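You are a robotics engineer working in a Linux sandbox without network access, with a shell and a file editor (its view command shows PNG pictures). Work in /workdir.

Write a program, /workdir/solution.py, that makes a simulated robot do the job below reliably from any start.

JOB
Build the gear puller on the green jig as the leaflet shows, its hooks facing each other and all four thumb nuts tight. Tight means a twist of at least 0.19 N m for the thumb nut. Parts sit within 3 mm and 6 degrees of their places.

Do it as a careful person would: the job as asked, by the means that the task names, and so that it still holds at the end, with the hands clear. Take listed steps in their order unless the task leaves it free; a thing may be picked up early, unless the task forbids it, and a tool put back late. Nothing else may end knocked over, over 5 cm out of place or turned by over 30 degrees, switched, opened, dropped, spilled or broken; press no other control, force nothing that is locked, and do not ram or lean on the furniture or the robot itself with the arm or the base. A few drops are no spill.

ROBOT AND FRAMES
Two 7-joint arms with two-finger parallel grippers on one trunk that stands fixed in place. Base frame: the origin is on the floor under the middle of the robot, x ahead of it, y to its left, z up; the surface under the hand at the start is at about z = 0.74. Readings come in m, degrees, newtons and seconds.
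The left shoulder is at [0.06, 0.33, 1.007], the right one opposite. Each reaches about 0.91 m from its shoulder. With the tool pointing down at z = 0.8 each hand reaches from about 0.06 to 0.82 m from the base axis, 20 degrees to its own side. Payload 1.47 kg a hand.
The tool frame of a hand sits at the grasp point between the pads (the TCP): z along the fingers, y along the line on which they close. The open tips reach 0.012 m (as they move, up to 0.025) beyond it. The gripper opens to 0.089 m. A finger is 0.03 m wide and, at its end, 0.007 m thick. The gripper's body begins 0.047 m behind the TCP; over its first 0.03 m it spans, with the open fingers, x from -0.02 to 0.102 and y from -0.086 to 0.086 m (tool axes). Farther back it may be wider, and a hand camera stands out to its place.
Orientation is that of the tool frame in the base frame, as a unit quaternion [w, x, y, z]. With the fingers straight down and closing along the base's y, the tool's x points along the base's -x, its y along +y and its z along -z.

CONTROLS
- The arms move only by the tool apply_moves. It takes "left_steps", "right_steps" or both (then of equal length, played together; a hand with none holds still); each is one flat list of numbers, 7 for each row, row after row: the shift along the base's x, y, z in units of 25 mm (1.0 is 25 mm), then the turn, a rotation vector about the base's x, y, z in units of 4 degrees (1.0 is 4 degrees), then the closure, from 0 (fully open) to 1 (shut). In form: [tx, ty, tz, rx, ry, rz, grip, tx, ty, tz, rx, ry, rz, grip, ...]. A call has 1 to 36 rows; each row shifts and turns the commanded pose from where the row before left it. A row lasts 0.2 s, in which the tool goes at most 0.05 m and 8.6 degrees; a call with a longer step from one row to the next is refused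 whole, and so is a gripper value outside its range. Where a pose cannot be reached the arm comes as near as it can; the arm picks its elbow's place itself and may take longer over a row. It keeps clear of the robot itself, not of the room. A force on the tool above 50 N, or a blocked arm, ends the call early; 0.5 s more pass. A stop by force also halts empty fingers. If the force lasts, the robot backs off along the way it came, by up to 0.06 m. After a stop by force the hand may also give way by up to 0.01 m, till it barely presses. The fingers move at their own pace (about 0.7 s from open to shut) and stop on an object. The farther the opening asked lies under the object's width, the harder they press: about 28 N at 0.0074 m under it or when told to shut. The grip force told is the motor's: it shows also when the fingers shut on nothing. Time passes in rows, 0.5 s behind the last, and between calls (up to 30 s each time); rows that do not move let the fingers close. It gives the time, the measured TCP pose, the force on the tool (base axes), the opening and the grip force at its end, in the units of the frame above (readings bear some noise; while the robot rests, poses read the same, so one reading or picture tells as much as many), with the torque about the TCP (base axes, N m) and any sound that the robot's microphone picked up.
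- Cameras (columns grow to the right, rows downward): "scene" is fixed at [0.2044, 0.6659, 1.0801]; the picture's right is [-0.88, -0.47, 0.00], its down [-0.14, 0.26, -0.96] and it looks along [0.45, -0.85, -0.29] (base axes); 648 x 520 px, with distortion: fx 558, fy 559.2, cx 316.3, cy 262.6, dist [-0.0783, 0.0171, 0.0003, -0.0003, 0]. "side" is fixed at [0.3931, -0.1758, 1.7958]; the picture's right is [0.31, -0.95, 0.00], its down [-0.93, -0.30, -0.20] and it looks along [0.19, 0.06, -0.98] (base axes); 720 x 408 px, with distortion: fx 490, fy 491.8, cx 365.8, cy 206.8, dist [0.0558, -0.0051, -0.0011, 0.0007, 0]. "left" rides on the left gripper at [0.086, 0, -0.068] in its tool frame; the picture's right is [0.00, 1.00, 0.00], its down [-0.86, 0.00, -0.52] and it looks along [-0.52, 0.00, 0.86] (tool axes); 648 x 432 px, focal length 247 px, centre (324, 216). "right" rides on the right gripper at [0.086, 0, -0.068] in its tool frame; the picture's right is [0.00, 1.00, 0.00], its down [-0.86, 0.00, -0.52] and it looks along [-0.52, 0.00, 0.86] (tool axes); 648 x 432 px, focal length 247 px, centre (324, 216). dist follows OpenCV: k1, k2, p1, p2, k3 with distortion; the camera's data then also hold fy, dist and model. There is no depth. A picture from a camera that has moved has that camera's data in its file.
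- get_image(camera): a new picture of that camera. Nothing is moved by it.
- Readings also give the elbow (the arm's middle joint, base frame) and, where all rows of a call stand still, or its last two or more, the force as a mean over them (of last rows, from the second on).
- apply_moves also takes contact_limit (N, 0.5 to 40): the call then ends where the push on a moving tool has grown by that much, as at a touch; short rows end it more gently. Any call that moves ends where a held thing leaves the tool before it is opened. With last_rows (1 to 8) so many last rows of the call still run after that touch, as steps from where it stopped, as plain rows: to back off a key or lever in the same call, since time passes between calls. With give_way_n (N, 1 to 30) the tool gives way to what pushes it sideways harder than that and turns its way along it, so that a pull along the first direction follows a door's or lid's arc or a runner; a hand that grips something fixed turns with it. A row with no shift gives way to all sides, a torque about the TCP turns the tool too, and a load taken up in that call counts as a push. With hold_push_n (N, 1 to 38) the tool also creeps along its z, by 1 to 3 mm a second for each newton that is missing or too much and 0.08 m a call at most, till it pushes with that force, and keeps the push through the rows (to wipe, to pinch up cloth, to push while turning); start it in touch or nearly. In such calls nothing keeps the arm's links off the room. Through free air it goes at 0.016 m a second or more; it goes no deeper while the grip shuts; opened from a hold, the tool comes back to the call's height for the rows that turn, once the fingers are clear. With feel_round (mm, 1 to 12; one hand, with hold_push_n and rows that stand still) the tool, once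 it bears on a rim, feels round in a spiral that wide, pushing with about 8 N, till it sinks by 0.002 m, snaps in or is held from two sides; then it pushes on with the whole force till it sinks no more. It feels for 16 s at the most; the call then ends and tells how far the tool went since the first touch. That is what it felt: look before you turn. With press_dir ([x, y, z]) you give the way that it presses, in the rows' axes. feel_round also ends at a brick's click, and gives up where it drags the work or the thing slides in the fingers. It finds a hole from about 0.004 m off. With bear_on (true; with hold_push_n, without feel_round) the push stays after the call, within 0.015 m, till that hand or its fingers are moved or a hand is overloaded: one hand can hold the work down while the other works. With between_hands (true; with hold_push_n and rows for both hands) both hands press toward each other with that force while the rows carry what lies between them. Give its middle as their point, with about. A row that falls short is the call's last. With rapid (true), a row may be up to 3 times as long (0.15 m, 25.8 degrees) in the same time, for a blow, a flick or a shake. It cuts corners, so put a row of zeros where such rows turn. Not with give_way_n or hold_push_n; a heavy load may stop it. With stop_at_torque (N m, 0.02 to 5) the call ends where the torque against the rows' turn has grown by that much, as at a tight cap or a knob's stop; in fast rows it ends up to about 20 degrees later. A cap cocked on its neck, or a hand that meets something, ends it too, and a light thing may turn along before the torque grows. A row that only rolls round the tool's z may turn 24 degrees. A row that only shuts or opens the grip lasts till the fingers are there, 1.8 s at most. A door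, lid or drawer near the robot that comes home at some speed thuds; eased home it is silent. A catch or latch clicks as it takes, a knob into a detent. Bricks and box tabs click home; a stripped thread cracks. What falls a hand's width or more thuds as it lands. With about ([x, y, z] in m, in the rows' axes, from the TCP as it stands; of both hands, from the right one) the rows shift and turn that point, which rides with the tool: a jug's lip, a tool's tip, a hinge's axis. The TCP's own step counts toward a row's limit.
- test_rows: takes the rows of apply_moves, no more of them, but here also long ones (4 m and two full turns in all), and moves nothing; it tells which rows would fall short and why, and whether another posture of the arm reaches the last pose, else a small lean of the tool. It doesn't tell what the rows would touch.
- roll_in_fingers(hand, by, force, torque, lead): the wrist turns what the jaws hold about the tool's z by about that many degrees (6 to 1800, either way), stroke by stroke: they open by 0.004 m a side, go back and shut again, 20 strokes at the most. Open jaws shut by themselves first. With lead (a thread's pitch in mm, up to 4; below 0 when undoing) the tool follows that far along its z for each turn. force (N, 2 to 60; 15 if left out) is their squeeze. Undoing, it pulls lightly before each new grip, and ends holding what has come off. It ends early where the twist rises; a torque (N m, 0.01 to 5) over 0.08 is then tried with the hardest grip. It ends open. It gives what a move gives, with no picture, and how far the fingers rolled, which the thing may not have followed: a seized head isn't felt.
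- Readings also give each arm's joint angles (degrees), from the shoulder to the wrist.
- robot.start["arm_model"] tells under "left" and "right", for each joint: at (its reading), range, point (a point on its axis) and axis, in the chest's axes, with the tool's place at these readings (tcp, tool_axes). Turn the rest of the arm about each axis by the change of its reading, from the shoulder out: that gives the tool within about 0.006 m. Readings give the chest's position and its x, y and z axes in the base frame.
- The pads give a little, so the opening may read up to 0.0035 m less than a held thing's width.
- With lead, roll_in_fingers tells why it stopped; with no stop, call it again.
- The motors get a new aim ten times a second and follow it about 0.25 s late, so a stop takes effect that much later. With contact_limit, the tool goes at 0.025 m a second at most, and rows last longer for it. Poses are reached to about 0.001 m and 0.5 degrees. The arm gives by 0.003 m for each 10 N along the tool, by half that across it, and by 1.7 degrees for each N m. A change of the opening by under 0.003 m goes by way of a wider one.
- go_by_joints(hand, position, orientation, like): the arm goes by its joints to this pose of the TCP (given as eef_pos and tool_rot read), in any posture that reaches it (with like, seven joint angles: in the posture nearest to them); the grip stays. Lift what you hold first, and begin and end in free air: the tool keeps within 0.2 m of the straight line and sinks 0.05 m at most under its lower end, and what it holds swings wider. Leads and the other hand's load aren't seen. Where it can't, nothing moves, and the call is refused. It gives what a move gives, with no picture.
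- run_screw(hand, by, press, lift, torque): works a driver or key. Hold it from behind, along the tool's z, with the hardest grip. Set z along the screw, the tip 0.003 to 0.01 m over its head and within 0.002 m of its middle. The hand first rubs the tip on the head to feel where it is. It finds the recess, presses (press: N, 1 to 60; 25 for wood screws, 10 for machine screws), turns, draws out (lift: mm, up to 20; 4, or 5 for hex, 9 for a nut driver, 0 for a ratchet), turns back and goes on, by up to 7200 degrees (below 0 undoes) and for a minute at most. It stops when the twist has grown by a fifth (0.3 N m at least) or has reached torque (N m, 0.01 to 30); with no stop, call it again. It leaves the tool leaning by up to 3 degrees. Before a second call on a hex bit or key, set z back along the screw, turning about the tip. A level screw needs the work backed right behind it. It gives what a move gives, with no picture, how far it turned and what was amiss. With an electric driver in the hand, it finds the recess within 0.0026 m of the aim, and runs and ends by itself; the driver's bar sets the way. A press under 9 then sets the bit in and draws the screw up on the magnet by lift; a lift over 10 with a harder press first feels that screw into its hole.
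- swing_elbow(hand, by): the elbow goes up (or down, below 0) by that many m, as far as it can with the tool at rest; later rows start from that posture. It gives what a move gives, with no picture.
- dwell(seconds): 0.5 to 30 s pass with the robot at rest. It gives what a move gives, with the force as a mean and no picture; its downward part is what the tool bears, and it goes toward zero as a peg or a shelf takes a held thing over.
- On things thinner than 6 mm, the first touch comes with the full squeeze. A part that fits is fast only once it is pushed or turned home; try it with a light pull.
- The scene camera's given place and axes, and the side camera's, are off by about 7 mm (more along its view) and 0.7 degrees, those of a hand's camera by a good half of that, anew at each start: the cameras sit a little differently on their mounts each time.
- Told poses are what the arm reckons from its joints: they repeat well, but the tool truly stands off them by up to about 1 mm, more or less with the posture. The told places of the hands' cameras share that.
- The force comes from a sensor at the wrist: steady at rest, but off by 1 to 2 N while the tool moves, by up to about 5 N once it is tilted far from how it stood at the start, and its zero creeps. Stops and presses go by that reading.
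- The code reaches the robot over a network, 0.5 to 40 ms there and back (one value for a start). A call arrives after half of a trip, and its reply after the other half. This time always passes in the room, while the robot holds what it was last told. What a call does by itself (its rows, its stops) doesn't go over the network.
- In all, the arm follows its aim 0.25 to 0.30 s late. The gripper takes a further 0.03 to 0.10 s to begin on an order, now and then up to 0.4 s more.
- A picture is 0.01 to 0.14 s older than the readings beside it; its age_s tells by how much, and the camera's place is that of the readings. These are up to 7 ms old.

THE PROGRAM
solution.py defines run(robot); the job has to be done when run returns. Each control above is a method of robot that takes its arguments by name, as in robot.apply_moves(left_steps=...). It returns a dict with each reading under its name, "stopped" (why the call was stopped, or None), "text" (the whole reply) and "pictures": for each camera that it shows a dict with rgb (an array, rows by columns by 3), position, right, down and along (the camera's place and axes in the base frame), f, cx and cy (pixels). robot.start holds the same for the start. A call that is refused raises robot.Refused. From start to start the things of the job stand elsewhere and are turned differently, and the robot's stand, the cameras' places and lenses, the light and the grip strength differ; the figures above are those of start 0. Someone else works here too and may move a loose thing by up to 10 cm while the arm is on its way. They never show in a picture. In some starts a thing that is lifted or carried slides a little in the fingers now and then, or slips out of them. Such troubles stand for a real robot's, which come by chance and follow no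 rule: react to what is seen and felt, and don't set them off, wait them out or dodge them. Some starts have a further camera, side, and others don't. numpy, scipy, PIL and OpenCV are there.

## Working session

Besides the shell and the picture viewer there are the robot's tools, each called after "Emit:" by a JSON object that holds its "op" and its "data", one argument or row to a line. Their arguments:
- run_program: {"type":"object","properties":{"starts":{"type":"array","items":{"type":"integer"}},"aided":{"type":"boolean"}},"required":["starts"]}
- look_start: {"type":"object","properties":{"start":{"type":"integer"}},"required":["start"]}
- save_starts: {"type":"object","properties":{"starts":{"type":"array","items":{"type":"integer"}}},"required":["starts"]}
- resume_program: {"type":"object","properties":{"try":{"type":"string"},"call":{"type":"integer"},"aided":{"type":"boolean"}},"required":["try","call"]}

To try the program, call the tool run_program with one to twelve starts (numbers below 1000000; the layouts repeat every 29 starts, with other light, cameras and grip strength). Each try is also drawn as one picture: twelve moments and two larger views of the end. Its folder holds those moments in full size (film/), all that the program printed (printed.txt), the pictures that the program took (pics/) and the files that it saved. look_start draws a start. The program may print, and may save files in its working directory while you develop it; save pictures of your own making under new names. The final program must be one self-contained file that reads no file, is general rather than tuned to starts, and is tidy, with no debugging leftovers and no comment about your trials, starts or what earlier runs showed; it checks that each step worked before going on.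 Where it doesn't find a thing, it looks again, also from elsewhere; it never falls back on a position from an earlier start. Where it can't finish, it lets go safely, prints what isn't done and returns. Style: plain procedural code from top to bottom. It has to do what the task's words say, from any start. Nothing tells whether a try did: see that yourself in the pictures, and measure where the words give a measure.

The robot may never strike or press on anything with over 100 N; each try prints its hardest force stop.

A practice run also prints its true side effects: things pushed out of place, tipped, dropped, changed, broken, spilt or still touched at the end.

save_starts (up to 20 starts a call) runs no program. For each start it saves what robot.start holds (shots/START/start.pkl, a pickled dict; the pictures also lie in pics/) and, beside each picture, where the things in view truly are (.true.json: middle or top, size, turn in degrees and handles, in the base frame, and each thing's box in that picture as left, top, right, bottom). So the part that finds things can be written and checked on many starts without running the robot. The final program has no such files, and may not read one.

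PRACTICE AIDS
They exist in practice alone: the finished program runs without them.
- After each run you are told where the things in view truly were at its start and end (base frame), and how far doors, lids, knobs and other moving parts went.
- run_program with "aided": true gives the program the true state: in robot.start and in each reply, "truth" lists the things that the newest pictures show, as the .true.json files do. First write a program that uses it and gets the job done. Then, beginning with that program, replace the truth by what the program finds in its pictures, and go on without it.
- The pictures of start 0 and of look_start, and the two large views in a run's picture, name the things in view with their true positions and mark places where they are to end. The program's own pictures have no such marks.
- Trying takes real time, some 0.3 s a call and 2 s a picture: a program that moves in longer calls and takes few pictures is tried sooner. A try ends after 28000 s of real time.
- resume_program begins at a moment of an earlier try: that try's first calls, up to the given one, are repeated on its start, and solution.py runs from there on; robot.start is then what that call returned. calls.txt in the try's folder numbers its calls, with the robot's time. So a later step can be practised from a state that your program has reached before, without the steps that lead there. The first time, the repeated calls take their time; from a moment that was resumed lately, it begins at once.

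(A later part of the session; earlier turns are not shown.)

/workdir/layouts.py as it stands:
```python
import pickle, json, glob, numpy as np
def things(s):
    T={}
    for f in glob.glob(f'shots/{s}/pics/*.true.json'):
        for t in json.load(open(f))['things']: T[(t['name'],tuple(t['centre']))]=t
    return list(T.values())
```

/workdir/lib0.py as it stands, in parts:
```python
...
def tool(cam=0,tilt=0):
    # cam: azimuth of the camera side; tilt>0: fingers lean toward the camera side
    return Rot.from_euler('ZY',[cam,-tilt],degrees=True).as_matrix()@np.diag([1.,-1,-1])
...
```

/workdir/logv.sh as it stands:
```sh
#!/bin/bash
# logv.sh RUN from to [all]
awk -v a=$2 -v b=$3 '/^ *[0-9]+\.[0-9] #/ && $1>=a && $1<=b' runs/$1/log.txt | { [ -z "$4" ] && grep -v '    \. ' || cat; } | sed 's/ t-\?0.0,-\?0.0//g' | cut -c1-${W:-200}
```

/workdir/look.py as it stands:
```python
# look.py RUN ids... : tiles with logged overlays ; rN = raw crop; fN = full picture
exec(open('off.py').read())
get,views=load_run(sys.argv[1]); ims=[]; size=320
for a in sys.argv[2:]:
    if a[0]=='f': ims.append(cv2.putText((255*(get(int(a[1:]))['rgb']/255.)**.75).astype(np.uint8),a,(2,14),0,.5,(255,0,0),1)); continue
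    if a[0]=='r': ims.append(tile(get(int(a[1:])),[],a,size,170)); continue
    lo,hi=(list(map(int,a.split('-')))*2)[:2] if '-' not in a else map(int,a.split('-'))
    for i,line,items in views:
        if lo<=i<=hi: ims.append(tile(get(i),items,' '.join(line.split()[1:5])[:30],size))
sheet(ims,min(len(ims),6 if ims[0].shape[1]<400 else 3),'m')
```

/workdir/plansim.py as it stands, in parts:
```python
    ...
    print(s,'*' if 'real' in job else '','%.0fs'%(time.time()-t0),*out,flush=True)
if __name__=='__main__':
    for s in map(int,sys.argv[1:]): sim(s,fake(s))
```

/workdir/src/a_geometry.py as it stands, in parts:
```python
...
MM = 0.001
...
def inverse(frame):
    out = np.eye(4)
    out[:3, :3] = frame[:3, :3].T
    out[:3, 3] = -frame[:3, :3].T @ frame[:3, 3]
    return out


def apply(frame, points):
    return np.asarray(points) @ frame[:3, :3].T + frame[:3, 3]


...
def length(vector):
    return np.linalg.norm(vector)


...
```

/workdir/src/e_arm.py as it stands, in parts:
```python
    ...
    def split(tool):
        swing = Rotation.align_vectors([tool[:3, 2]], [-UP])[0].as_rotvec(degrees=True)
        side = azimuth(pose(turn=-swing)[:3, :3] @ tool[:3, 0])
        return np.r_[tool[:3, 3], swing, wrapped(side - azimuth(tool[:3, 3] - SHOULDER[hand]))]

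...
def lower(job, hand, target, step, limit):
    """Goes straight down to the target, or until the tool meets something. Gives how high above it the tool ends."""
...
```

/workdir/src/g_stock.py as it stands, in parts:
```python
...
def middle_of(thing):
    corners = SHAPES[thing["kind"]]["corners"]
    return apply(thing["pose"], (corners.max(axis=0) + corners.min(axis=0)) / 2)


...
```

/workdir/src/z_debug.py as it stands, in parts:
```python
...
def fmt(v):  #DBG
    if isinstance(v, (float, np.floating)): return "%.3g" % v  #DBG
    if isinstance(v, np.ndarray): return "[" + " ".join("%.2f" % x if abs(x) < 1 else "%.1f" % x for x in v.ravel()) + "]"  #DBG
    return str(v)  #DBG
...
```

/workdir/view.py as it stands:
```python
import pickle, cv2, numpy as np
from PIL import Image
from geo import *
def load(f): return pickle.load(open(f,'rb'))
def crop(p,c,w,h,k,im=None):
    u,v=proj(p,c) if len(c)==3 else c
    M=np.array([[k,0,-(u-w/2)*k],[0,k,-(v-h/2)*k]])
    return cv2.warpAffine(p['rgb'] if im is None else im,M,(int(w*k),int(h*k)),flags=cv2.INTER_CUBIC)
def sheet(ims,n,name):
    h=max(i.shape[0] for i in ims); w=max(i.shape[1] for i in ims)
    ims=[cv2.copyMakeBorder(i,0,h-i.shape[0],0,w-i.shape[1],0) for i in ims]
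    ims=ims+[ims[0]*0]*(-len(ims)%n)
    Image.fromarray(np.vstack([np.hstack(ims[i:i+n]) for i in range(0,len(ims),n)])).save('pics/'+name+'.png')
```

```bash
cd /workdir
cat > heldstat.py <<'EOF'
exec(open('off.py').read())
def metas(name):
    M,V=[],[]
    with open('runs/'+name+'/meta.pkl','rb') as f:
        while True:
            try: r=pickle.load(f)
            except EOFError: break
            (M if r[0]=='picture' else V).append(r)
    return M,V
if __name__=='__main__':
  for name in sys.argv[1:]:
    M,V=metas(name)
    for _,i,line,view in V:
        w=line.split()
        if w[2] in('held','SLID'):
            kind,T=view; truth=M[i][4] or []; tool=M[i][3]['tool']
            c=middle_of({'kind':kind,'pose':T})
            t=min(truth,key=lambda t:length(np.array(t['centre'])-c),default=None)
            if t is None: continue
            print(name[4:],w[1],w[2],kind,line.split(kind)[1].split('op')[0].replace('was','|'),'TRUE',fmt(apply(inverse(tool),t['centre'])/MM),'est',fmt(apply(inverse(tool),c)/MM),'tilt',t['tilt'],'tool',round(np.degrees(np.arccos(-tool[2,2])),1))
EOF
python3 heldstat.py 009_start12 009_start0 009_start25 009_start8 009_start2 | cut -c1-230
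```

```text
start12 #13 held bolt  0.538 0.552 (-0.5 -0.2 44.9 y-60.0 t-0.1,-0.1) | (-0.1 -0.0 44.8 y-60.0 t-0.0,-0.0)  TRUE [-0.67 -0.20 25.0] est [-0.48 -0.12 25.2] tilt 0 tool 0.3
start12 #14 SLID bolt  0.395 0.554 (-3.2 -0.0 44.0 y-60.2 t-5.1,0.1) | (-0.1 -0.0 44.8 y-60.0 t-0.0,-0.0)  TRUE [-0.71 -0.35 24.2] est [-1.5 -0.05 24.4] tilt 0 tool 0.2
start12 #15 held bolt  0.554 0.574 (-3.6 -0.0 44.8 y-60.1 t-4.5,0.2) | (-3.2 -0.0 44.0 y-60.2 t-5.1,0.1)  TRUE [-0.34 -0.47 24.4] est [-2.0 -0.07 25.2] tilt 5 tool 5.2
start12 #19 held bolt  0.553 0.574 (-0.7 -0.1 45.5 y-59.8 t-0.1,-0.1) | (-0.2 -0.0 45.5 y-60.0 t-0.0,-0.0)  TRUE [-0.65 -0.15 25.9] est [-0.68 -0.02 25.9] tilt 0 tool 0.1
start12 #20 SLID bolt  0.442 0.578 (-4.7 0.2 45.8 y-60.1 t-5.0,0.3) | (-0.2 -0.0 45.5 y-60.0 t-0.0,-0.0)  TRUE [-0.95 -0.74 26.3] est [-3.0 0.07 26.3] tilt 0 tool 0.1
start12 #21 held bolt  0.558 0.583 (-0.7 0.6 46.4 y-59.7 t1.8,0.8) | (-4.7 0.2 45.8 y-60.1 t-5.0,0.3)  TRUE [-1.8 -0.52 25.4] est [-1.3 0.30 26.8] tilt 5 tool 5.0
start12 #25 held bolt  0.663 0.685 (-0.3 -0.2 45.9 y-45.1 t0.0,-0.4) | (-0.0 -0.0 45.6 y-45.0 t-0.0,-0.0)  TRUE [-0.19 -0.93 25.8] est [-0.26 -0.10 26.2] tilt 0 tool 0.1
start12 #26 SLID bolt  0.394 0.478 (-2.8 -0.3 44.9 y-44.9 t-4.0,-0.7) | (-0.0 -0.0 45.6 y-45.0 t-0.0,-0.0)  TRUE [0.35 -0.21 25.9] est [-1.4 -0.02 25.3] tilt 0 tool 0.2
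start12 #27 held bolt  0.458 0.567 (-3.6 -0.1 46.0 y-44.7 t-4.5,-0.3) | (-2.8 -0.3 44.9 y-44.9 t-4.0,-0.7)  TRUE [-0.15 -0.98 25.3] est [-2.1 0.00 26.4] tilt 4 tool 4.2
start12 #31 held bolt  0.653 0.672 (-0.8 0.1 46.4 y-45.0 t0.1,0.3) | (-0.4 -0.0 46.1 y-45.0 t-0.0,-0.0)  TRUE [-0.63 -0.79 26.6] est [-0.77 -0.02 26.7] tilt 0 tool 0.2
start12 #32 SLID bolt  0.378 0.481 (-4.0 -0.3 46.2 y-45.1 t-4.9,-0.6) | (-0.4 -0.0 46.1 y-45.0 t-0.0,-0.0)  TRUE [-0.62 -0.41 26.4] est [-2.4 -0.10 26.6] tilt 0 tool 0.1
start12 #33 held bolt  0.381 0.402 (-4.5 -0.8 46.7 y-45.0 t-5.1,-1.3) | (-4.0 -0.3 46.2 y-45.1 t-4.9,-0.6)  TRUE [-0.55 -0.30 26.0] est [-2.8 -0.32 27.1] tilt 5 tool 4.6
start12 #37 held strap  0.553 0.616 (-1.1 0.1 27.4 y-179.7 t-2.0,0.1) | (0.3 -0.0 26.2 y180.0 t-0.0,-0.0)  TRUE [-0.75 0.34 23.9] est [-1.0 0.08 25.4] tilt 0 tool 0.3
start12 #38 SLID strap  0.476 0.559 (-1.0 0.3 26.9 y-180.0 t-1.7,0.2) | (0.3 -0.0 26.2 y180.0 t-0.0,-0.0)  TRUE [-0.80 -0.87 24.2] est [-0.96 0.25 24.9] tilt 0 tool 0.3
start12 #39 held strap  0.57 0.571 (-1.1 0.3 27.1 y180.0 t-1.8,0.2) | (-1.0 0.3 26.9 y-180.0 t-1.7,0.2)  TRUE [-0.61 -0.21 23.8] est [-1.1 0.30 25.1] tilt 1 tool 1.2
start12 #42 held strap  0.556 0.583 (0.6 -0.1 25.3 y-179.9 t-0.3,-0.4) | (0.0 -0.0 25.9 y180.0 t-0.0,-0.0)  TRUE [-0.16 0.38 23.4] est [0.59 -0.08 23.3] tilt 0 tool 0.0
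start12 #43 held strap  0.588 0.607 (0.1 -0.0 25.5 y-179.9 t-0.9,0.3) | (0.0 -0.0 25.9 y180.0 t-0.0,-0.0)  TRUE [0.26 -0.66 23.9] est [0.11 -0.04 23.5] tilt 0 tool 0.1
start12 #46 held yoke  0.519 0.546 (33.2 -0.0 26.3 y0.3 t-0.2,-0.7) | (33.1 -0.0 26.7 y0.0 t-0.0,-0.0)  TRUE [31.7 0.25 18.4] est [32.1 0.06 18.3] tilt 0 tool 0.2
start12 #47 held yoke  0.491 0.497 (33.6 0.0 26.0 y-0.1 t1.2,0.3) | (33.1 -0.0 26.7 y0.0 t-0.0,-0.0)  TRUE [31.9 -0.40 18.1] est [32.3 -0.01 18.1] tilt 0 tool 0.2
start12 #50 held left leg  0.448 0.496 (40.1 0.2 38.7 y0.8 t-0.4,-1.2) | (40.8 -0.0 37.7 y0.0 t-0.0,-0.0)  TRUE [-3.4 3.8 30.0] est [-3.6 4.8 30.5] tilt 180 tool 0.2
start12 #51 held left leg  0.447 0.509 (39.7 0.3 39.8 y0.6 t-0.7,0.8) | (40.8 -0.0 37.7 y0.0 t-0.0,-0.0)  TRUE [-3.2 4.4 29.5] est [-3.8 4.8 31.2] tilt 180 tool 0.2
start12 #54 held right leg  0.498 0.531 (34.0 -0.0 50.8 y-0.2 t-20.0,-0.0) | (38.7 -0.0 39.1 y-0.0 t-12.0,-0.0)  TRUE [-2.9 -5.4 22.3] est [-4.3 -4.9 28.4] tilt 0 tool 11.9
start12 #55 held right leg  0.477 0.494 (38.8 -0.1 37.6 y0.2 t-10.7,-0.7) | (38.7 -0.0 39.1 y-0.0 t-12.0,-0.0)  TRUE [-2.5 -5.1 21.9] est [-2.6 -5.1 21.7] tilt 0 tool 12.1
start12 #58 held strap  0.506 0.584 (0.6 -0.1 26.2 y-180.0 t-1.0,-0.3) | (-0.0 -0.0 26.0 y180.0 t-0.0,-0.0)  TRUE [0.92 0.15 23.6] est [0.66 -0.11 24.2] tilt 0 tool 0.1
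start12 #59 held strap  0.452 0.587 (0.1 0.3 26.5 y-180.0 t-1.4,0.1) | (-0.0 -0.0 26.0 y180.0 t-0.0,-0.0)  TRUE [0.31 -0.04 23.7] est [0.17 0.25 24.5] tilt 0 tool 0.0
start12 #62 held strap  0.481 0.512 (0.7 -0.1 25.1 y179.9 t0.3,-0.2) | (-0.2 -0.0 25.8 y180.0 t-0.0,-0.0)  TRUE [-0.46 0.54 24.1] est [0.71 -0.14 23.1] tilt 0 tool 0.1
start12 #63 held strap  0.602 0.637 (0.4 -0.0 25.7 y-179.9 t-1.2,-0.2) | (-0.2 -0.0 25.8 y180.0 t-0.0,-0.0)  TRUE [0.04 -0.69 24.1] est [0.41 -0.03 23.7] tilt 0 tool 0.2
start12 #66 held nut  0.768 0.787 (0.5 -0.0 28.2 y-45.0 t0.8,-0.4) | (0.4 -0.0 28.5 y-45.0 t-0.0,-0.0)  TRUE [0.09 0.01 20.9] est [0.40 0.00 20.7] tilt 1 tool 0.3
start12 #67 held nut  0.721 0.752 (0.7 -0.1 28.1 y-45.0 t1.0,-0.4) | (0.4 -0.0 28.5 y-45.0 t-0.0,-0.0)  TRUE [-0.08 -0.16 20.8] est [0.54 -0.05 20.6] tilt 1 tool 0.3
start12 #70 SLID nut  0.674 0.775 (-1.5 -0.0 28.9 y0.0 t0.2,0.4) | (0.3 -0.0 27.6 y0.0 t-0.0,-0.0)  TRUE [0.16 -0.08 19.8] est [-1.5 -0.05 21.4] tilt 0 tool 0.4
start12 #71 held nut  0.61 0.703 (-1.3 0.0 28.1 y0.1 t-1.9,0.9) | (-1.5 -0.0 28.9 y0.0 t0.2,0.4)  TRUE [0.39 -0.37 20.3] est [-1.1 -0.08 20.6] tilt 0 tool 0.5
start12 #74 SLID nut  0.696 0.791 (-1.3 0.1 29.1 y90.0 t-0.4,0.6) | (0.4 -0.0 28.1 y90.0 t-0.0,-0.0)  TRUE [0.03 0.33 20.7] est [-1.2 0.05 21.6] tilt 1 tool 0.1
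start12 #75 held nut  0.671 0.668 (-1.2 0.3 28.8 y90.0 t-0.7,1.7) | (-1.3 0.1 29.1 y90.0 t-0.4,0.6)  TRUE [0.43 0.37 20.5] est [-1.1 0.09 21.3] tilt 1 tool 0.9
start12 #78 held nut  0.691 0.729 (-1.6 -0.1 28.8 y0.0 t-5.6,-0.1) | (-0.9 -0.0 28.3 y-0.0 t-6.0,-0.0)  TRUE [-0.40 -0.10 20.6] est [-0.89 -0.05 21.4] tilt 1 tool 5.8
start12 #79 held nut  0.679 0.72 (-1.8 -0.0 29.0 y-0.0 t-5.7,-0.3) | (-0.9 -0.0 28.3 y-0.0 t-6.0,-0.0)  TRUE [0.24 0.07 20.5] est [-1.0 0.03 21.5] tilt 1 tool 6.1
start12 #81 SLID nut  0.6 0.74 (-1.6 0.1 29.6 y15.0 t0.3,0.2) | (0.1 -0.0 28.2 y15.0 t-0.0,-0.0)  TRUE [0.22 -0.39 21.0] est [-1.6 0.04 22.1] tilt 1 tool 0.2
start12 #82 held nut  0.56 0.66 (-1.6 0.0 29.1 y15.1 t-2.0,0.8) | (-1.6 0.1 29.6 y15.0 t0.3,0.2)  TRUE [0.12 -0.21 20.9] est [-1.3 -0.06 21.6] tilt 0 tool 0.3
start0 #13 held bolt  0.723 0.767 (-1.0 0.2 46.8 y-14.8 t1.0,0.3) | (-0.2 -0.0 45.5 y-15.0 t-0.0,-0.0)  TRUE [0.40 0.40 25.8] est [-1.4 0.10 27.1] tilt 0 tool 0.2
start0 #14 held bolt  0.594 0.63 (-0.1 0.4 45.4 y-14.8 t0.2,0.7) | (-0.2 -0.0 45.5 y-15.0 t-0.0,-0.0)  TRUE [0.63 -0.19 25.4] est [-0.14 0.16 25.8] tilt 0 tool 0.2
start0 #17 held bolt  0.721 0.761 (-0.7 0.2 46.7 y-14.9 t1.0,0.5) | (-0.2 -0.0 45.5 y-15.0 t-0.0,-0.0)  TRUE [0.54 0.36 25.5] est [-1.0 0.04 27.1] tilt 0 tool 0.2
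start0 #18 held bolt  0.624 0.657 (0.0 0.3 45.6 y-14.9 t0.2,0.6) | (-0.2 -0.0 45.5 y-15.0 t-0.0,-0.0)  TRUE [0.06 0.39 25.9] est [-0.05 0.15 25.9] tilt 0 tool 0.2
start0 #21 held bolt  0.733 0.757 (-0.6 0.1 45.9 y0.3 t0.0,0.1) | (-0.1 -0.0 45.4 y0.0 t-0.0,-0.0)  TRUE [0.55 -0.18 26.0] est [-0.61 0.05 26.3] tilt 0 tool 0.1
start0 #22 held bolt  0.601 0.608 (-0.4 0.0 45.7 y0.2 t0.1,0.1) | (-0.1 -0.0 45.4 y0.0 t-0.0,-0.0)  TRUE [0.42 -0.26 25.2] est [-0.43 -0.02 26.0] tilt 0 tool 0.2
start0 #26 held bolt  0.668 0.705 (0.2 0.1 45.3 y29.7 t0.2,0.3) | (0.7 -0.0 44.8 y30.0 t-0.0,-0.0)  TRUE [0.18 0.44 25.5] est [0.13 -0.01 25.6] tilt 0 tool 0.3
start0 #27 held bolt  0.53 0.546 (0.7 0.1 44.6 y29.7 t-0.0,0.3) | (0.7 -0.0 44.8 y30.0 t-0.0,-0.0)  TRUE [0.50 0.40 25.2] est [0.66 0.04 24.9] tilt 0 tool 0.2
start0 #30 held strap  0.559 0.619 (0.3 0.1 25.1 y-0.1 t-1.0,0.5) | (-0.2 -0.0 25.4 y0.0 t-0.0,-0.0)  TRUE [-0.09 -0.21 23.1] est [0.32 0.09 23.1] tilt 0 tool 0.3
start0 #31 held strap  0.54 0.596 (0.3 0.1 25.4 y-0.2 t-0.9,-0.3) | (-0.2 -0.0 25.4 y0.0 t-0.0,-0.0)  TRUE [-0.19 -0.21 23.5] est [0.30 0.12 23.4] tilt 0 tool 0.4
start0 #34 held strap  0.574 0.605 (-0.2 0.0 24.6 y0.1 t-0.3,0.2) | (-0.7 -0.0 25.5 y0.0 t-0.0,-0.0)  TRUE [-0.97 0.06 23.6] est [-0.15 0.04 22.6] tilt 0 tool 0.2
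start0 #35 held strap  0.592 0.607 (-2.0 0.1 26.8 y0.0 t-1.8,0.3) | (-0.7 -0.0 25.5 y0.0 t-0.0,-0.0)  TRUE [-0.72 -0.45 23.3] est [-1.9 0.06 24.8] tilt 0 tool 0.1
start25 #13 held bolt  0.686 0.711 (-8.9 0.1 43.9 y0.2 t-17.6,0.3) | (-9.1 -0.0 43.5 y-0.0 t-18.0,-0.0)  TRUE [-2.5 0.13 24.6] est [-3.0 0.06 25.2] tilt 0 tool 17.9
start25 #14 held bolt  0.478 0.484 (-10.7 0.3 43.0 y0.1 t-20.8,0.7) | (-9.1 -0.0 43.5 y-0.0 t-18.0,-0.0)  TRUE [-2.4 -0.01 25.1] est [-3.8 0.08 24.6] tilt 1 tool 18.3
start25 #18 held bolt  0.646 0.694 (-4.0 -0.2 48.0 y-15.2 t-5.6,-0.5) | (-2.9 -0.0 46.8 y-15.1 t-6.0,-0.0)  TRUE [-1.3 -0.07 27.6] est [-2.1 -0.08 28.4] tilt 0 tool 5.9
start25 #19 held bolt  0.636 0.645 (-3.2 -0.0 46.8 y-15.2 t-6.1,-0.1) | (-2.9 -0.0 46.8 y-15.1 t-6.0,-0.0)  TRUE [-1.7 -0.04 27.3] est [-1.1 -0.00 27.3] tilt 0 tool 5.9
start25 #22 held bolt  0.646 0.671 (-4.3 -0.2 48.2 y-45.3 t-5.3,-0.4) | (-3.6 -0.0 47.1 y-45.2 t-6.0,-0.0)  TRUE [-0.81 -0.07 27.1] est [-2.4 -0.12 28.6] tilt 0 tool 6.0
start25 #23 held bolt  0.533 0.577 (-3.2 -0.0 47.2 y-45.5 t-5.4,0.0) | (-3.6 -0.0 47.1 y-45.2 t-6.0,-0.0)  TRUE [-0.88 0.44 27.4] est [-1.4 -0.02 27.6] tilt 0 tool 6.0
start25 #27 held bolt  0.537 0.547 (-12.1 0.1 43.9 y-90.2 t-23.9,0.3) | (-12.2 -0.0 43.6 y-90.0 t-24.0,-0.0)  TRUE [-4.0 0.30 26.5] est [-4.1 -0.03 25.9] tilt 0 tool 23.9
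start25 #28 held bolt  0.443 0.504 (-12.0 0.0 44.0 y-90.2 t-23.8,0.4) | (-12.2 -0.0 43.6 y-90.0 t-24.0,-0.0)  TRUE [-3.9 0.51 26.3] est [-4.1 -0.14 26.1] tilt 0 tool 24.0
start25 #31 held strap  0.583 0.627 (-0.9 0.0 26.9 y-179.9 t-1.7,-0.3) | (-0.1 -0.0 25.7 y180.0 t-0.0,-0.0)  TRUE [-0.32 -0.43 23.4] est [-0.85 0.05 24.9] tilt 0 tool 0.2
start25 #32 held strap  0.504 0.556 (-0.9 -0.1 26.8 y180.0 t-1.8,0.1) | (-0.1 -0.0 25.7 y180.0 t-0.0,-0.0)  TRUE [0.26 0.40 23.3] est [-0.88 -0.06 24.8] tilt 0 tool 0.2
start25 #34 held strap  0.581 0.59 (-0.3 -0.1 25.8 y-0.3 t-1.6,-0.8) | (-0.7 -0.0 26.0 y-0.0 t-2.0,-0.0)  TRUE [-1.2 0.20 23.8] est [-0.21 -0.10 23.8] tilt 0 tool 2.3
start25 #35 held strap  0.556 0.59 (-0.5 0.2 25.8 y-0.4 t-2.7,0.1) | (-0.7 -0.0 26.0 y-0.0 t-2.0,-0.0)  TRUE [-0.52 0.10 23.4] est [-0.36 0.19 23.8] tilt 0 tool 2.1
start25 #38 held strap  0.571 0.592 (-0.7 -0.2 25.7 y179.5 t-0.7,-0.5) | (-0.2 -0.0 25.3 y180.0 t-0.0,-0.0)  TRUE [-0.41 -0.12 23.5] est [-0.63 -0.15 23.7] tilt 0 tool 0.4
start25 #39 held strap  0.551 0.603 (-1.0 0.0 26.4 y-179.9 t-1.6,-0.1) | (-0.2 -0.0 25.3 y180.0 t-0.0,-0.0)  TRUE [-0.57 0.03 23.7] est [-0.98 0.01 24.4] tilt 0 tool 0.1
start8 #13 held bolt  0.7 0.719 (0.1 0.1 45.8 y-59.7 t0.4,0.3) | (-0.2 -0.0 46.0 y-60.0 t-0.0,-0.0)  TRUE [0.21 1.7 25.8] est [0.01 -0.03 26.1] tilt 0 tool 0.3
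start8 #14 SLID bolt  0.423 0.514 (-3.2 -0.1 45.3 y-60.1 t-5.3,-0.3) | (-0.2 -0.0 46.0 y-60.0 t-0.0,-0.0)  TRUE [0.78 1.4 25.9] est [-1.3 0.00 25.7] tilt 1 tool 0.2
start8 #15 SLID bolt  0.518 0.625 (2.5 0.1 43.8 y-60.2 t8.1,-0.2) | (-3.2 -0.1 45.3 y-60.1 t-5.3,-0.3)  TRUE [-0.01 1.2 26.2] est [-0.29 0.14 24.4] tilt 5 tool 5.2
start8 #16 held bolt  0.594 0.623 (2.3 0.0 44.0 y-60.1 t7.7,-0.5) | (2.5 0.1 43.8 y-60.2 t8.1,-0.2)  TRUE [1.6 1.0 26.5] est [-0.28 0.18 24.5] tilt 8 tool 8.2
start8 #18 SLID bolt  0.289 0.37 (-2.6 -0.1 44.6 y-80.0 t-4.9,-0.5) | (2.5 0.1 43.8 y-80.0 t8.1,-0.2)  TRUE [1.4 0.29 26.4] est [-0.93 0.08 25.0] tilt 6 tool 8.2
start8 #19 held bolt  0.308 0.449 (-3.0 0.1 44.5 y-79.9 t-6.9,0.0) | (-2.6 -0.1 44.6 y-80.0 t-4.9,-0.5)  TRUE [-0.19 1.1 27.1] est [-0.60 0.07 25.0] tilt 7 tool 5.0
start2 #13 held bolt  0.578 0.638 (-0.3 -0.1 46.1 y-60.2 t-0.5,-0.3) | (0.4 -0.0 45.9 y-60.0 t-0.0,-0.0)  TRUE [0.14 -0.37 26.2] est [-0.11 0.00 26.5] tilt 0 tool 0.1
start2 #14 held bolt  0.489 0.522 (0.8 -0.3 45.5 y-60.1 t0.3,-0.6) | (0.4 -0.0 45.9 y-60.0 t-0.0,-0.0)  TRUE [0.02 -0.26 26.3] est [0.67 -0.06 25.8] tilt 0 tool 0.1
```

```bash
cd /workdir && python3 look.py 009_start12 13 14 15 19 20 21 25 26 27 31 32 33
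```

```text
(no output)
```

View /workdir/pics/m.png

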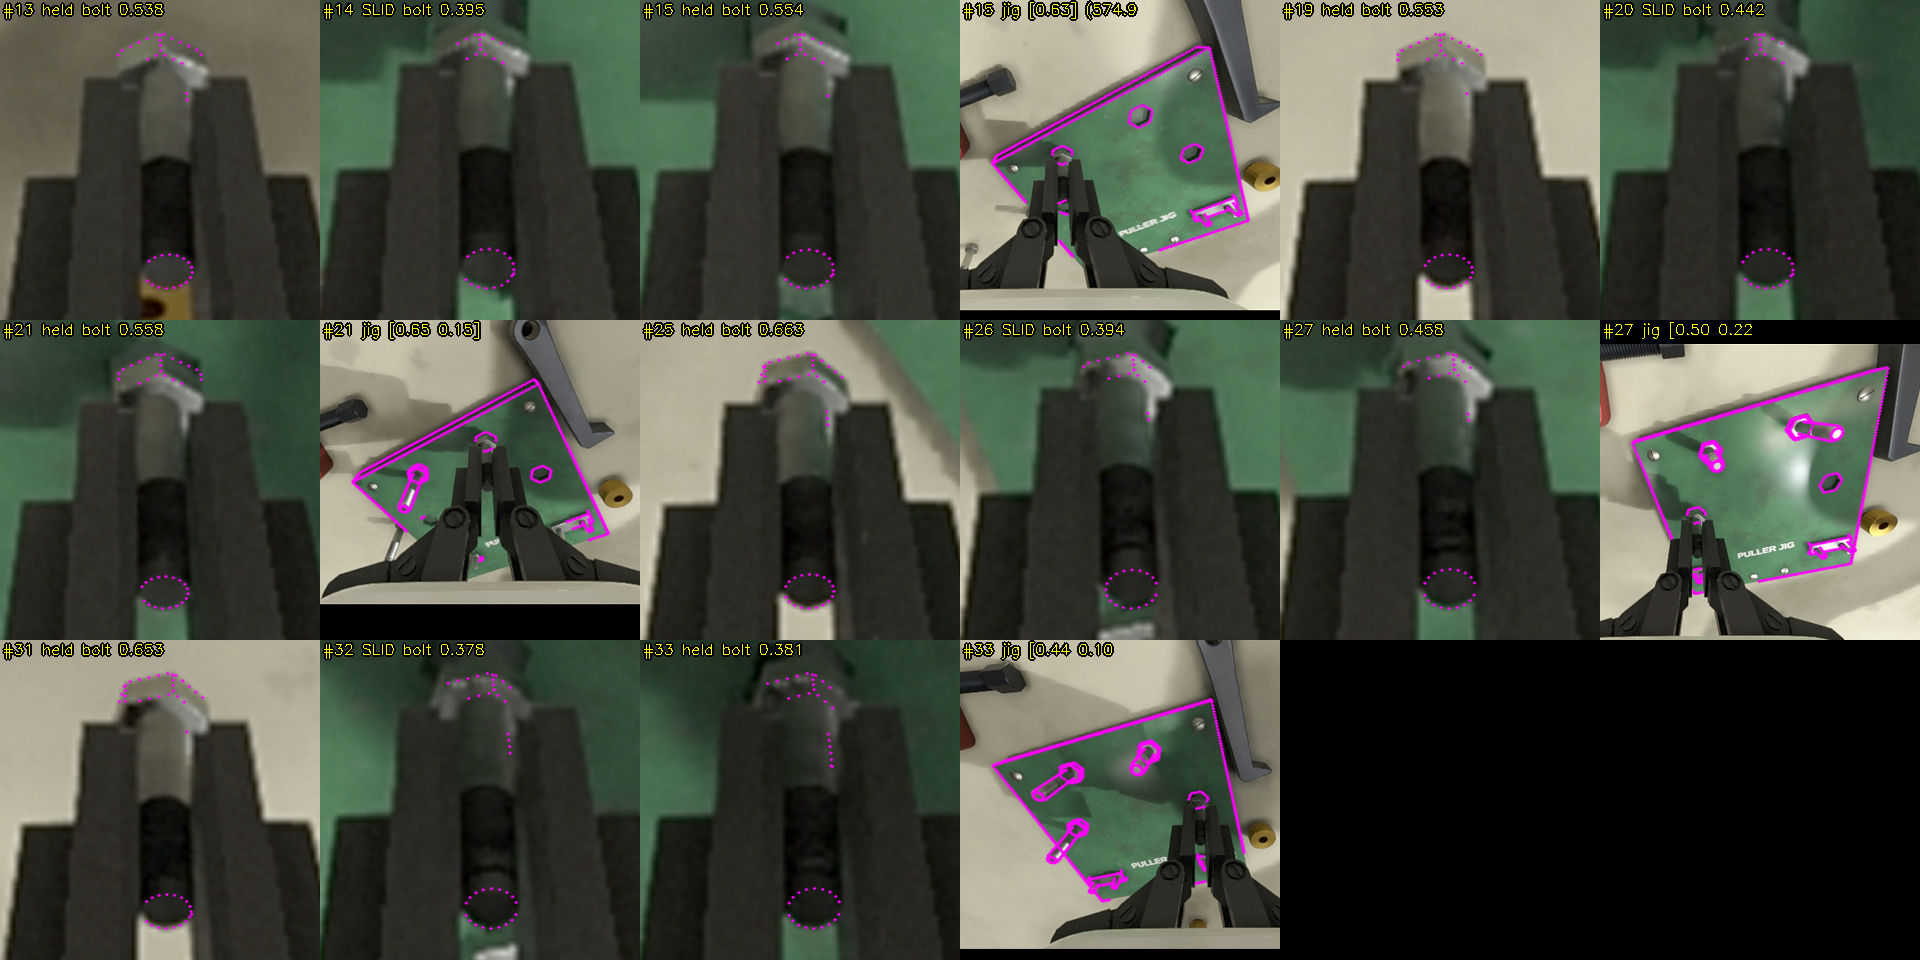

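```bash
cd /workdir && W=420 ./logv.sh 009_start25 244 270 all | cut -c1-400; echo; W=200 ./logv.sh 009_start25 60 244 | grep -v -e held -e jig -e found
```

```text
 244.7 #33    . r rows 1  (495.2 -65.5 822.2 y89.9 t0.1,-2.2) F [0.40 -0.10 0.30] M [0.02 0.05 -0.01] op 32.4 0  
 247.5 #33    . r rows 11 {'contact_limit': 5} (495.3 -65.0 769.7 y89.9 t0.1,-2.2) F [0.40 -0.10 0.20] M [0.02 0.06 -0.01] op 32.4 0.1  
 249.9 #33    . r rows 13 {'contact_limit': 2} (495.3 -65.5 765.1 y89.9 t-0.0,-2.3) F [0.40 -0.20 0.70] M [0.04 0.04 0.00] op 32.4 0.2 stopped in row 9 (right hand): the force on the tool changed by as much as was asked; the commanded pose now l {'stopped in row 9 (right hand)': "the force on the tool changed by as much as was asked; the commanded pose now lies on the row's line, as far along as t
 249.9 #33 touch -0.617
 250.7 #33    . r rows 1  (495.3 -65.4 766.1 y89.9 t-0.0,-2.3) F [0.40 -0.20 0.30] M [0.03 0.05 -0.01] op 32.4 0.2  
 251.6 #33    . r rows 1  (495.3 -65.4 766.0 y89.9 t-0.0,-2.3) F [0.50 -0.10 0.40] M [0.02 0.06 0.00] op 19.9 23.1  
 253.2 #33    . r rows 5  (494.8 -65.7 821.8 y89.9 t-0.0,-2.3) F [0.60 -0.50 -0.10] M [0.09 0.08 0.00] op 19.9 23.5  
 253.2 #33    . miss r [-0.29 0.30 0.10] [0.27 0.00 0.15] spare 216
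 253.2 #34 held strap 0.581 0.59 (-0.3 -0.1 25.8 y-0.3 t-1.6,-0.8) was (-0.7 -0.0 26.0 y-0.0 t-2.0,-0.0) op 19.9
 253.2 #34 SEAT strap 3.43 (714.5 -20.9 778.0 y-25.9 t-1.8,0.9)
 257.9 #34    . r rows 20  (714.7 -19.9 821.4 y-25.8 t-2.0,0.6) F [0.20 -0.30 -0.10] M [0.05 0.02 -0.01] op 19.9 23.8  
 257.9 #34    . miss r [0.17 1.0 0.40] [0.30 -0.18 0.15] spare 3.7
 257.9 #35 held strap 0.556 0.59 (-0.5 0.2 25.8 y-0.4 t-2.7,0.1) was (-0.7 -0.0 26.0 y-0.0 t-2.0,-0.0) op 19.9
 257.9 #35 jig [0.44 0.58 0.55 0.00 0.42] (674.9 -65.1 752.0 y0.0)
 259.3 #35    . r rows 3  (714.6 -20.3 815.2 y-25.8 t-2.0,0.6) F [0.40 -0.10 0.20] M [0.02 0.06 -0.01] op 19.9 23.5  
 265.5 #35    . r rows 28 {'contact_limit': 4} (714.8 -20.5 778.0 y-25.8 t-2.0,0.7) F [0.60 -0.10 1.0] M [0.03 0.04 0.00] op 19.9 23.8 stopped in row 28 (right hand): the force on the tool changed by as much as was asked; the commanded pose now  {'stopped in row 28 (right hand)': "the force on the tool changed by as much as was asked; the commanded pose now lies on the row's line, as far along as 
 265.5 #35 down [0.42 0.52 0.00]
 266.5 #35    . r rows 1  (714.8 -20.5 777.9 y-25.8 t-2.0,0.7) F [0.20 -0.10 0.30] M [0.03 0.02 -0.01] op 32.4 0.1  
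 267.9 #35    . r rows 4  (714.5 -19.8 818.3 y-25.7 t-2.0,0.7) F [0.10 -0.20 0.40] M [0.04 0.01 -0.01] op 32.4 0.1  
 267.9 #35    . miss r [0.12 1.2 0.30] [0.18 -0.16 0.19] spare 4.15
 267.9 #36 seated strap 0.00282 0.689 (0.3 0.7 0.0 y0.3)
 267.9 #36 PICK strap left False 28.9 (741.6 204.0 780.2 y-82.8) 0.032
 269.1 #36    . r rows 17  (712.5 -21.5 868.0 y-25.7 t-1.8,0.8) F [0.50 -0.50 0.20] M [0.08 0.08 -0.01] op 32.4 0.1  {'right hand out of reach, approached as far as the arm can': 'row 2 (row 2: the arm is stretched; short by 0.011 m and 0.0 degrees)'}
 269.1 #36    . miss r [352.5 478.5 -182.0] [-0.84 -1.8 4.3] spare 253

  62.1 #11 mount left 0.958 [-0.57 0.34 -0.08]
  62.1 #11 PICK bolt left True 4.61 (724.1 269.5 784.3 y1.6 t-18.0,-0.5) 0.02
  78.3 #12 check bolt 0.686 0 (729.1 269.8 740.0 y8.3) was (728.9 269.6 740.0 y1.6)
  84.3 #13 SEAT bolt 0.0235 (735.3 -30.8 790.9 y-29.9 t-15.5,8.9)
  91.3 #14 down [0.40 0.01 3.0]
 108.7 #15 FELT clock: 108.7
 110.8 #15 down [-0.60 0.41 -1.1]
 113.1 #16 seated bolt -1.1 0.694 (0.1 0.1 0.0 y1.6)
 113.1 #16 PICK bolt right True 4.64 (514.5 32.0 787.3 y30.5 t-5.2,-3.0) 0.02
 127.0 #17 check bolt 0.754 0 (515.9 33.2 740.0 y44.0) was (516.0 32.9 740.0 y45.5)
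 132.8 #18 SEAT bolt 0.0449 (737.2 -97.4 793.5 y15.1 t-5.8,-1.6)
 139.7 #19 down [0.39 0.43 0.10]
 142.1 #20 seated bolt 0.1 0.688 (0.1 0.3 0.0 y-0.7)
 142.1 #20 PICK bolt left True 4.66 (677.1 280.0 787.3 y-4.0 t-6.0,0.4) 0.02
 153.1 #21 check bolt 0.668 0 (678.7 280.2 740.0 y35.4) was (678.8 279.9 740.0 y41.0)
 159.9 #22 SEAT bolt 0.153 (688.6 -8.8 793.9 y-15.0 t-5.8,1.6)
 166.8 #23 down [-0.07 0.17 2.9]
 184.2 #24 FELT clock: 184.2
 186.2 #24 down [0.13 -0.33 -1.1]
 188.5 #25 seated bolt -1.1 0.612 (-0.3 -0.1 0.0 y0.3)
 188.5 #25 PICK bolt left True 6.74 (766.6 -14.9 784.9 y-55.8 t-13.2,19.7) 0.02
 193.3 #26 check bolt 0.536 0 (770.2 -20.3 740.0 y32.9) was (770.4 -20.6 740.0 y34.2)
 199.0 #27 SEAT bolt 0.335 (686.6 -115.4 791.5 y-60.0 t-11.7,20.6)
 205.0 #28 down [0.39 -0.10 0.40]
 207.4 #29 seated bolt 0.399 0.71 (0.4 0.0 0.0 y0.4)
 207.4 #29 PICK strap left False 35.4 (637.9 196.4 780.2 y-83.9) 0.032
 212.5 #30 check strap 0.542 0 (638.0 197.0 755.0 y96.1) was (637.9 196.4 755.0 y96.1)
 218.5 #30 touch -0.491
 221.6 #31 PUT DOWN strap (494.9 -65.0 740.0 y90.0)
 229.2 #32 touch 0.000234
 231.6 #32 PICK strap right True 10.2 (494.9 -65.8 765.7 y90.0 t-0.0,-2.0) 0.032
 243.7 #33 check strap 0.643 0 (495.1 -65.2 740.0 y89.8) was (494.9 -65.0 740.0 y90.0)
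```

```bash
cd /workdir && W=200 ./logv.sh 009_start8 60 140 | grep -v found; W=200 ./logv.sh 009_start12 597 900 | grep -v -e ' stroke ' -e held -e jig; W=200 ./logv.sh 009_start12 410 470 all | head -12;  W=200 ./logv.sh 009_start12 464 497 all; grep leaflet runs/009*/log.txt
```

```text
  62.5 #11 mount left 0.957 [4.9 -1.3 -1.7]
  62.5 #11 jig 0.714 (574.3 -65.2 752.0 y0.1) leaflet (835.8 -129.7 740.0 y-1.0)
  62.5 #11 PICK bolt left True 0.113 (576.3 103.8 785.8 y-15.7) 0.02
  75.8 #12 check bolt 0.57 0 (576.3 103.5 740.0 y47.7) was (576.3 103.8 740.0 y44.3)
  81.3 #13 held bolt 0.7 0.719 (0.1 0.1 45.8 y-59.7 t0.4,0.3) was (-0.2 -0.0 46.0 y-60.0) op 7.7
  81.3 #13 SEAT bolt 0.0246 (638.9 -33.2 792.7 y-29.9)
  84.1 #14 SLID bolt 0.423 0.514 (-3.2 -0.1 45.3 y-60.1 t-5.3,-0.3) was (-0.2 -0.0 46.0 y-60.0) op 7.7
  84.1 #14 SEAT bolt 0.0238 (637.9 -32.4 792.1 y-29.9 t-4.5,2.9)
  84.9 #15 SLID bolt 0.518 0.625 (2.5 0.1 43.8 y-60.2 t8.1,-0.2) was (-3.2 -0.1 45.3 y-60.1 t-5.3,-0.3) op 7.7
  84.9 #15 SEAT bolt 0.618 (639.0 -36.8 790.4 y-89.8 t0.2,-8.1)
  88.5 #16 held bolt 0.594 0.623 (2.3 0.0 44.0 y-60.1 t7.7,-0.5) was (2.5 0.1 43.8 y-60.2 t8.1,-0.2) op 7.7
  88.5 #16 jig [0.38] (575.4 -63.8 752.0 y-0.3)
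  91.8 #16 down [0.42 -1.4 3.2]
 108.9 #17 FELT clock: 108.9
 110.8 #17 down [0.52 -1.9 3.7]
 111.7 #17 SEAT bolt 0.841 (639.0 -35.8 790.4 y-110.3 t-2.6,-7.7)
 114.0 #18 SLID bolt 0.289 0.37 (-2.6 -0.1 44.6 y-80.0 t-4.9,-0.5) was (2.5 0.1 43.8 y-80.0 t8.1,-0.2) op 7.7
 114.0 #18 PUT DOWN bolt (435.4 -3.8 740.0 y30.0)
 118.3 #19 held bolt 0.308 0.449 (-3.0 0.1 44.5 y-79.9 t-6.9,0.0) was (-2.6 -0.1 44.6 y-80.0 t-4.9,-0.5) op 7.7
 121.6 #19 touch 2.43
 123.9 #19 PICK bolt left True 0.148 (435.4 -3.8 785.8 y-30.0) 0.02
 127.6 #20 check bolt 0.384 0 (436.2 -5.6 740.0 y15.3) was (435.4 -3.8 740.0 y30.0)
 597.2 #71 tighten 0.3 0.02 False [('bolt', 80.0, 0.767), (' nut', 167.0, 0.784)]
 605.8 #71 tighten 0.3 0.02 False [('bolt', 80.0, 0.767), (' nut', 163.0, 0.784)]
 608.0 #72 seated nut 6.15 0.508 (1.0 0.2 0.0 y-0.0)
 608.0 #72 PICK nut right True 4.79 (535.4 -118.4 768.4 y89.9) 0.0355
 612.5 #73 check nut 0.599 0.341 (535.1 -117.6 740.0 y-0.1) was (535.4 -118.4 740.0 y-0.1)
 618.8 #74 SLID nut 0.696 0.791 (-1.3 0.1 29.1 y90.0 t-0.4,0.6) was (0.4 -0.0 28.1 y90.0) op 24
 618.8 #74 SEAT nut 0.0521 (591.0 41.3 805.1 y30.1 t-0.0,-0.7)
 624.9 #75 down [-0.78 -0.11 6.4]
 624.9 #75 STROKE 318 24
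 691.6 #75 tighten 0.21 -0.01 True [('bolt', -39.0, 0.767), (' nut', -16.0, 0.784)]
 701.3 #75 tighten 0.3 0.01 False [('bolt', -39.0, 0.767), (' nut', -22.0, 0.784)]
 710.3 #75 tighten 0.3 0.04 False [('bolt', -40.0, 0.767), (' nut', -24.0, 0.784)]
 712.5 #76 seated nut 6.43 0.596 (-0.2 -0.1 0.0 y0.0)
 712.5 #76 PICK nut right False 27.7 (799.9 -327.6 767.9 y-0.1 t-6.0,0.0) 0.0355
 719.1 #77 check nut 0.63 0.331 (801.7 -327.4 740.0 y-0.1) was (801.8 -327.6 740.0 y-0.1)
 725.3 #78 PUT DOWN nut (435.4 -14.7 740.0 y30.0)
 734.6 #79 touch -0.0996
 737.4 #79 PICK nut right True 0.0985 (435.4 -14.7 768.4 y45.0) 0.0355
 740.7 #80 check nut 0.614 0.304 (435.2 -14.3 740.0 y30.0) was (435.4 -14.7 740.0 y30.0)
 746.9 #81 SLID nut 0.6 0.74 (-1.6 0.1 29.6 y15.0 t0.3,0.2) was (0.1 -0.0 28.2 y15.0) op 24
 746.9 #81 SEAT nut 0.0443 (591.9 -69.8 805.6 y30.0 t0.4,-0.0)
 752.8 #82 down [-0.84 -0.11 6.2]
 752.8 #82 STROKE 318 24
 820.7 #82 tighten 0.21 -0.02 True [('bolt', -39.0, 0.767), (' nut', 73.0, 0.784)]
 829.4 #82 tighten 0.3 0.01 False [('bolt', -39.0, 0.767), (' nut', 67.0, 0.784)]
 838.7 #82 tighten 0.3 -0.01 False [('bolt', -40.0, 0.767), (' nut', 65.0, 0.784)]
 841.0 #83 seated nut 6.17 0.561 (-0.2 0.4 0.0 y-0.2)
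 410.2 #67    . l rows 12 {'contact_limit': 4} (639.5 16.8 812.1 y-30.0 t-0.3,-0.1) F [0.20 -0.10 0.40] M [-0.03 -0.03 0.00] op 24.0 27.7 stopped in row 7 (left hand): the force on the tool changed by
 410.2 #67 down [-0.29 0.23 7.6]
 410.2 #67 STROKE 318 24
 412.2 #67    . l rows 7 {'rapid': True, 'stop_at_torque': 0.08} (641.0 16.7 811.6 y174.4 t0.2,0.1) F [0.80 0.50 -0.20] M [0.01 -0.07 0.02] op 24.0 27.7  
 412.2 #67 stroke False 7.06 [('bolt', -39.0, 0.767), (' nut', -155.0, 0.791)]
 413.1 #67    . l rows 1  (640.2 16.4 811.5 y173.9 t-0.2,0.2) F [-0.20 0.20 0.10] M [-0.02 -0.04 -0.01] op 30.8 0.1  
 416.4 #67    . l rows 14 {'rapid': True} (639.8 15.9 811.6 y131.8 t-0.1,0.3) F [-0.10 0.40 0.20] M [-0.04 -0.04 -0.01] op 30.8 0.1  
 417.4 #67    . l rows 1  (640.0 16.3 811.5 y131.8 t-0.1,0.4) F [0.00 0.60 0.40] M [-0.08 -0.04 0.01] op 24.0 28.2  
 420.7 #67    . l rows 14 {'rapid': True, 'stop_at_torque': 0.08} (640.6 16.1 810.9 y173.9 t-0.1,-0.1) F [0.70 0.20 1.9] M [-0.10 -0.05 0.01] op 24.0 27.6  
 420.7 #67 stroke False 5.96 [('bolt', -39.0, 0.767), (' nut', -113.0, 0.79)]
 421.6 #67    . l rows 1  (639.6 16.2 809.7 y173.9 t-0.1,-0.1) F [-0.20 0.20 0.10] M [-0.03 -0.03 -0.01] op 30.8 0  
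 425.0 #67    . l rows 14 {'rapid': True} (640.3 16.4 809.7 y132.0 t-0.2,0.1) F [-0.20 0.20 -0.10] M [-0.02 -0.04 -0.01] op 30.8 0  
 465.3 #67    . l rows 14 {'rapid': True, 'stop_at_torque': 0.08} (640.8 16.4 803.4 y173.9 t-0.3,0.2) F [2.8 -0.80 1.6] M [-0.09 -0.14 0.01] op 24.0 28.1  
 465.3 #67 stroke False 0.436 [('bolt', -39.0, 0.767), (' nut', 99.0, 0.784)]
 466.4 #67    . l rows 1  (640.1 16.1 802.8 y173.9 t-0.2,0.2) F [-0.20 0.10 0.00] M [-0.01 -0.03 -0.01] op 30.8 0  
 469.8 #67    . l rows 14 {'rapid': True} (640.1 16.2 803.2 y132.0 t-0.1,0.0) F [0.20 0.00 0.10] M [-0.01 0.03 -0.02] op 30.8 0  
 470.7 #67    . l rows 1  (640.1 16.1 803.1 y132.0 t-0.2,0.2) F [0.10 0.20 0.00] M [-0.04 -0.02 0.00] op 23.5 27.4  
 472.4 #67    . l rows 14 {'rapid': True, 'stop_at_torque': 0.08} (640.1 16.4 802.8 y26.6 t0.2,-0.3) F [0.70 -0.10 0.00] M [0.00 -0.01 -0.06] op 23.5 27.8 stopped in row 6 (left hand): the torque grew
 472.4 #67 stroke True 0.0697 [('bolt', -38.0, 0.767), (' nut', -6.0, 0.784)]
 473.4 #67    . l rows 1  (640.0 16.4 802.7 y26.6 t0.2,-0.3) F [-0.30 0.30 -0.10] M [-0.05 -0.06 0.00] op 30.5 0.2  
 474.2 #67    . l rows 1 {'rapid': True} (639.6 15.7 804.3 y30.1 t-0.2,-0.2) F [-0.10 0.50 0.00] M [-0.06 -0.02 -0.01] op 30.5 0  
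 475.2 #67    . l rows 1  (639.7 16.0 804.8 y30.1 t-0.2,-0.2) F [-0.10 0.40 0.10] M [-0.06 -0.01 -0.01] op 23.5 28  
 478.9 #67    . l rows 16 {'rapid': False, 'stop_at_torque': 0.21} (639.8 16.5 805.0 y11.7 t-0.2,0.1) F [-0.10 0.20 0.20] M [-0.02 0.00 -0.05] op 23.5 27.9 stopped in row 7 (left hand): the torque gre
 478.9 #67 tighten 0.21 0 True [('bolt', -39.0, 0.767), (' nut', -25.0, 0.784)]
 479.8 #67    . l rows 1  (639.8 16.5 805.0 y11.9 t-0.2,0.1) F [-0.10 0.10 0.00] M [-0.01 -0.02 -0.01] op 30.8 0.1  
 480.5 #67    . l rows 1 {'rapid': True} (639.8 16.4 804.9 y30.6 t-0.1,0.1) F [-0.40 0.20 -0.10] M [-0.02 -0.07 -0.01] op 30.8 0.1  
 481.5 #67    . l rows 1  (639.7 16.2 805.0 y30.0 t-0.1,0.1) F [-0.40 0.30 0.10] M [-0.01 -0.01 0.01] op 23.5 28.3  
 487.2 #67    . l rows 16 {'rapid': False, 'stop_at_torque': 0.28} (639.8 16.8 805.0 y-17.7 t-0.1,-0.3) F [-1.9 2.2 0.60] M [-0.03 -0.03 0.11] op 24.0 27.6  
 487.2 #67 tighten 0.3 0.02 False [('bolt', -40.0, 0.767), (' nut', -31.0, 0.784)]
 488.1 #67    . l rows 1  (639.4 16.1 804.3 y-17.7 t-0.1,-0.3) F [-0.30 0.10 0.20] M [-0.01 -0.05 -0.01] op 30.8 0.1  
 489.2 #67    . l rows 3 {'rapid': True} (639.9 15.4 804.0 y30.4 t0.2,0.1) F [0.00 -0.10 0.10] M [0.03 -0.02 -0.01] op 30.8 0  
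 490.2 #67    . l rows 1  (639.7 15.9 804.6 y30.4 t0.2,0.1) F [-1.3 1.4 -0.10] M [0.01 -0.03 0.02] op 24.0 28.6  
 496.3 #67    . l rows 16 {'rapid': False, 'stop_at_torque': 0.27} (639.6 16.7 804.6 y-17.6 t0.2,-0.4) F [-1.1 3.6 0.50] M [0.01 -0.02 0.14] op 24.0 28.5  
 496.3 #67 tighten 0.3 0.03 False [('bolt', -40.0, 0.767), (' nut', -32.0, 0.784)]
runs/009_start0/log.txt:  61.0 #11 jig 0.732 (575.3 -165.1 752.0 y0.0 t0.0,0.0) leaflet (830.8 -201.1 740.0 y-1.5 t0.0,0.0)
runs/009_start1/log.txt:  63.2 #11 jig 0.65 (574.7 -14.4 752.0 y0.1 t0.0,0.0) leaflet (834.7 -39.9 740.0 y-2.0 t0.0,0.0)
runs/009_start12/log.txt:  60.8 #11 jig 0.669 (575.4 -15.7 752.0 y0.0 t0.0,0.0) leaflet (808.4 -5.2 740.0 y-3.0 t0.0,0.0)
runs/009_start2/log.txt:  62.5 #11 jig 0.691 (575.4 -64.9 752.0 y-0.0 t0.0,0.0) leaflet (826.4 -69.4 740.0 y-3.0 t0.0,0.0)
runs/009_start25/log.txt:  62.1 #11 jig 0.748 (675.0 -65.2 752.0 y0.1 t0.0,0.0) leaflet (906.5 21.8 740.0 y-2.5 t0.0,0.0)
runs/009_start8/log.txt:  62.5 #11 jig 0.714 (574.3 -65.2 752.0 y0.1 t0.0,0.0) leaflet (835.8 -129.7 740.0 y-1.0 t0.0,0.0)
```

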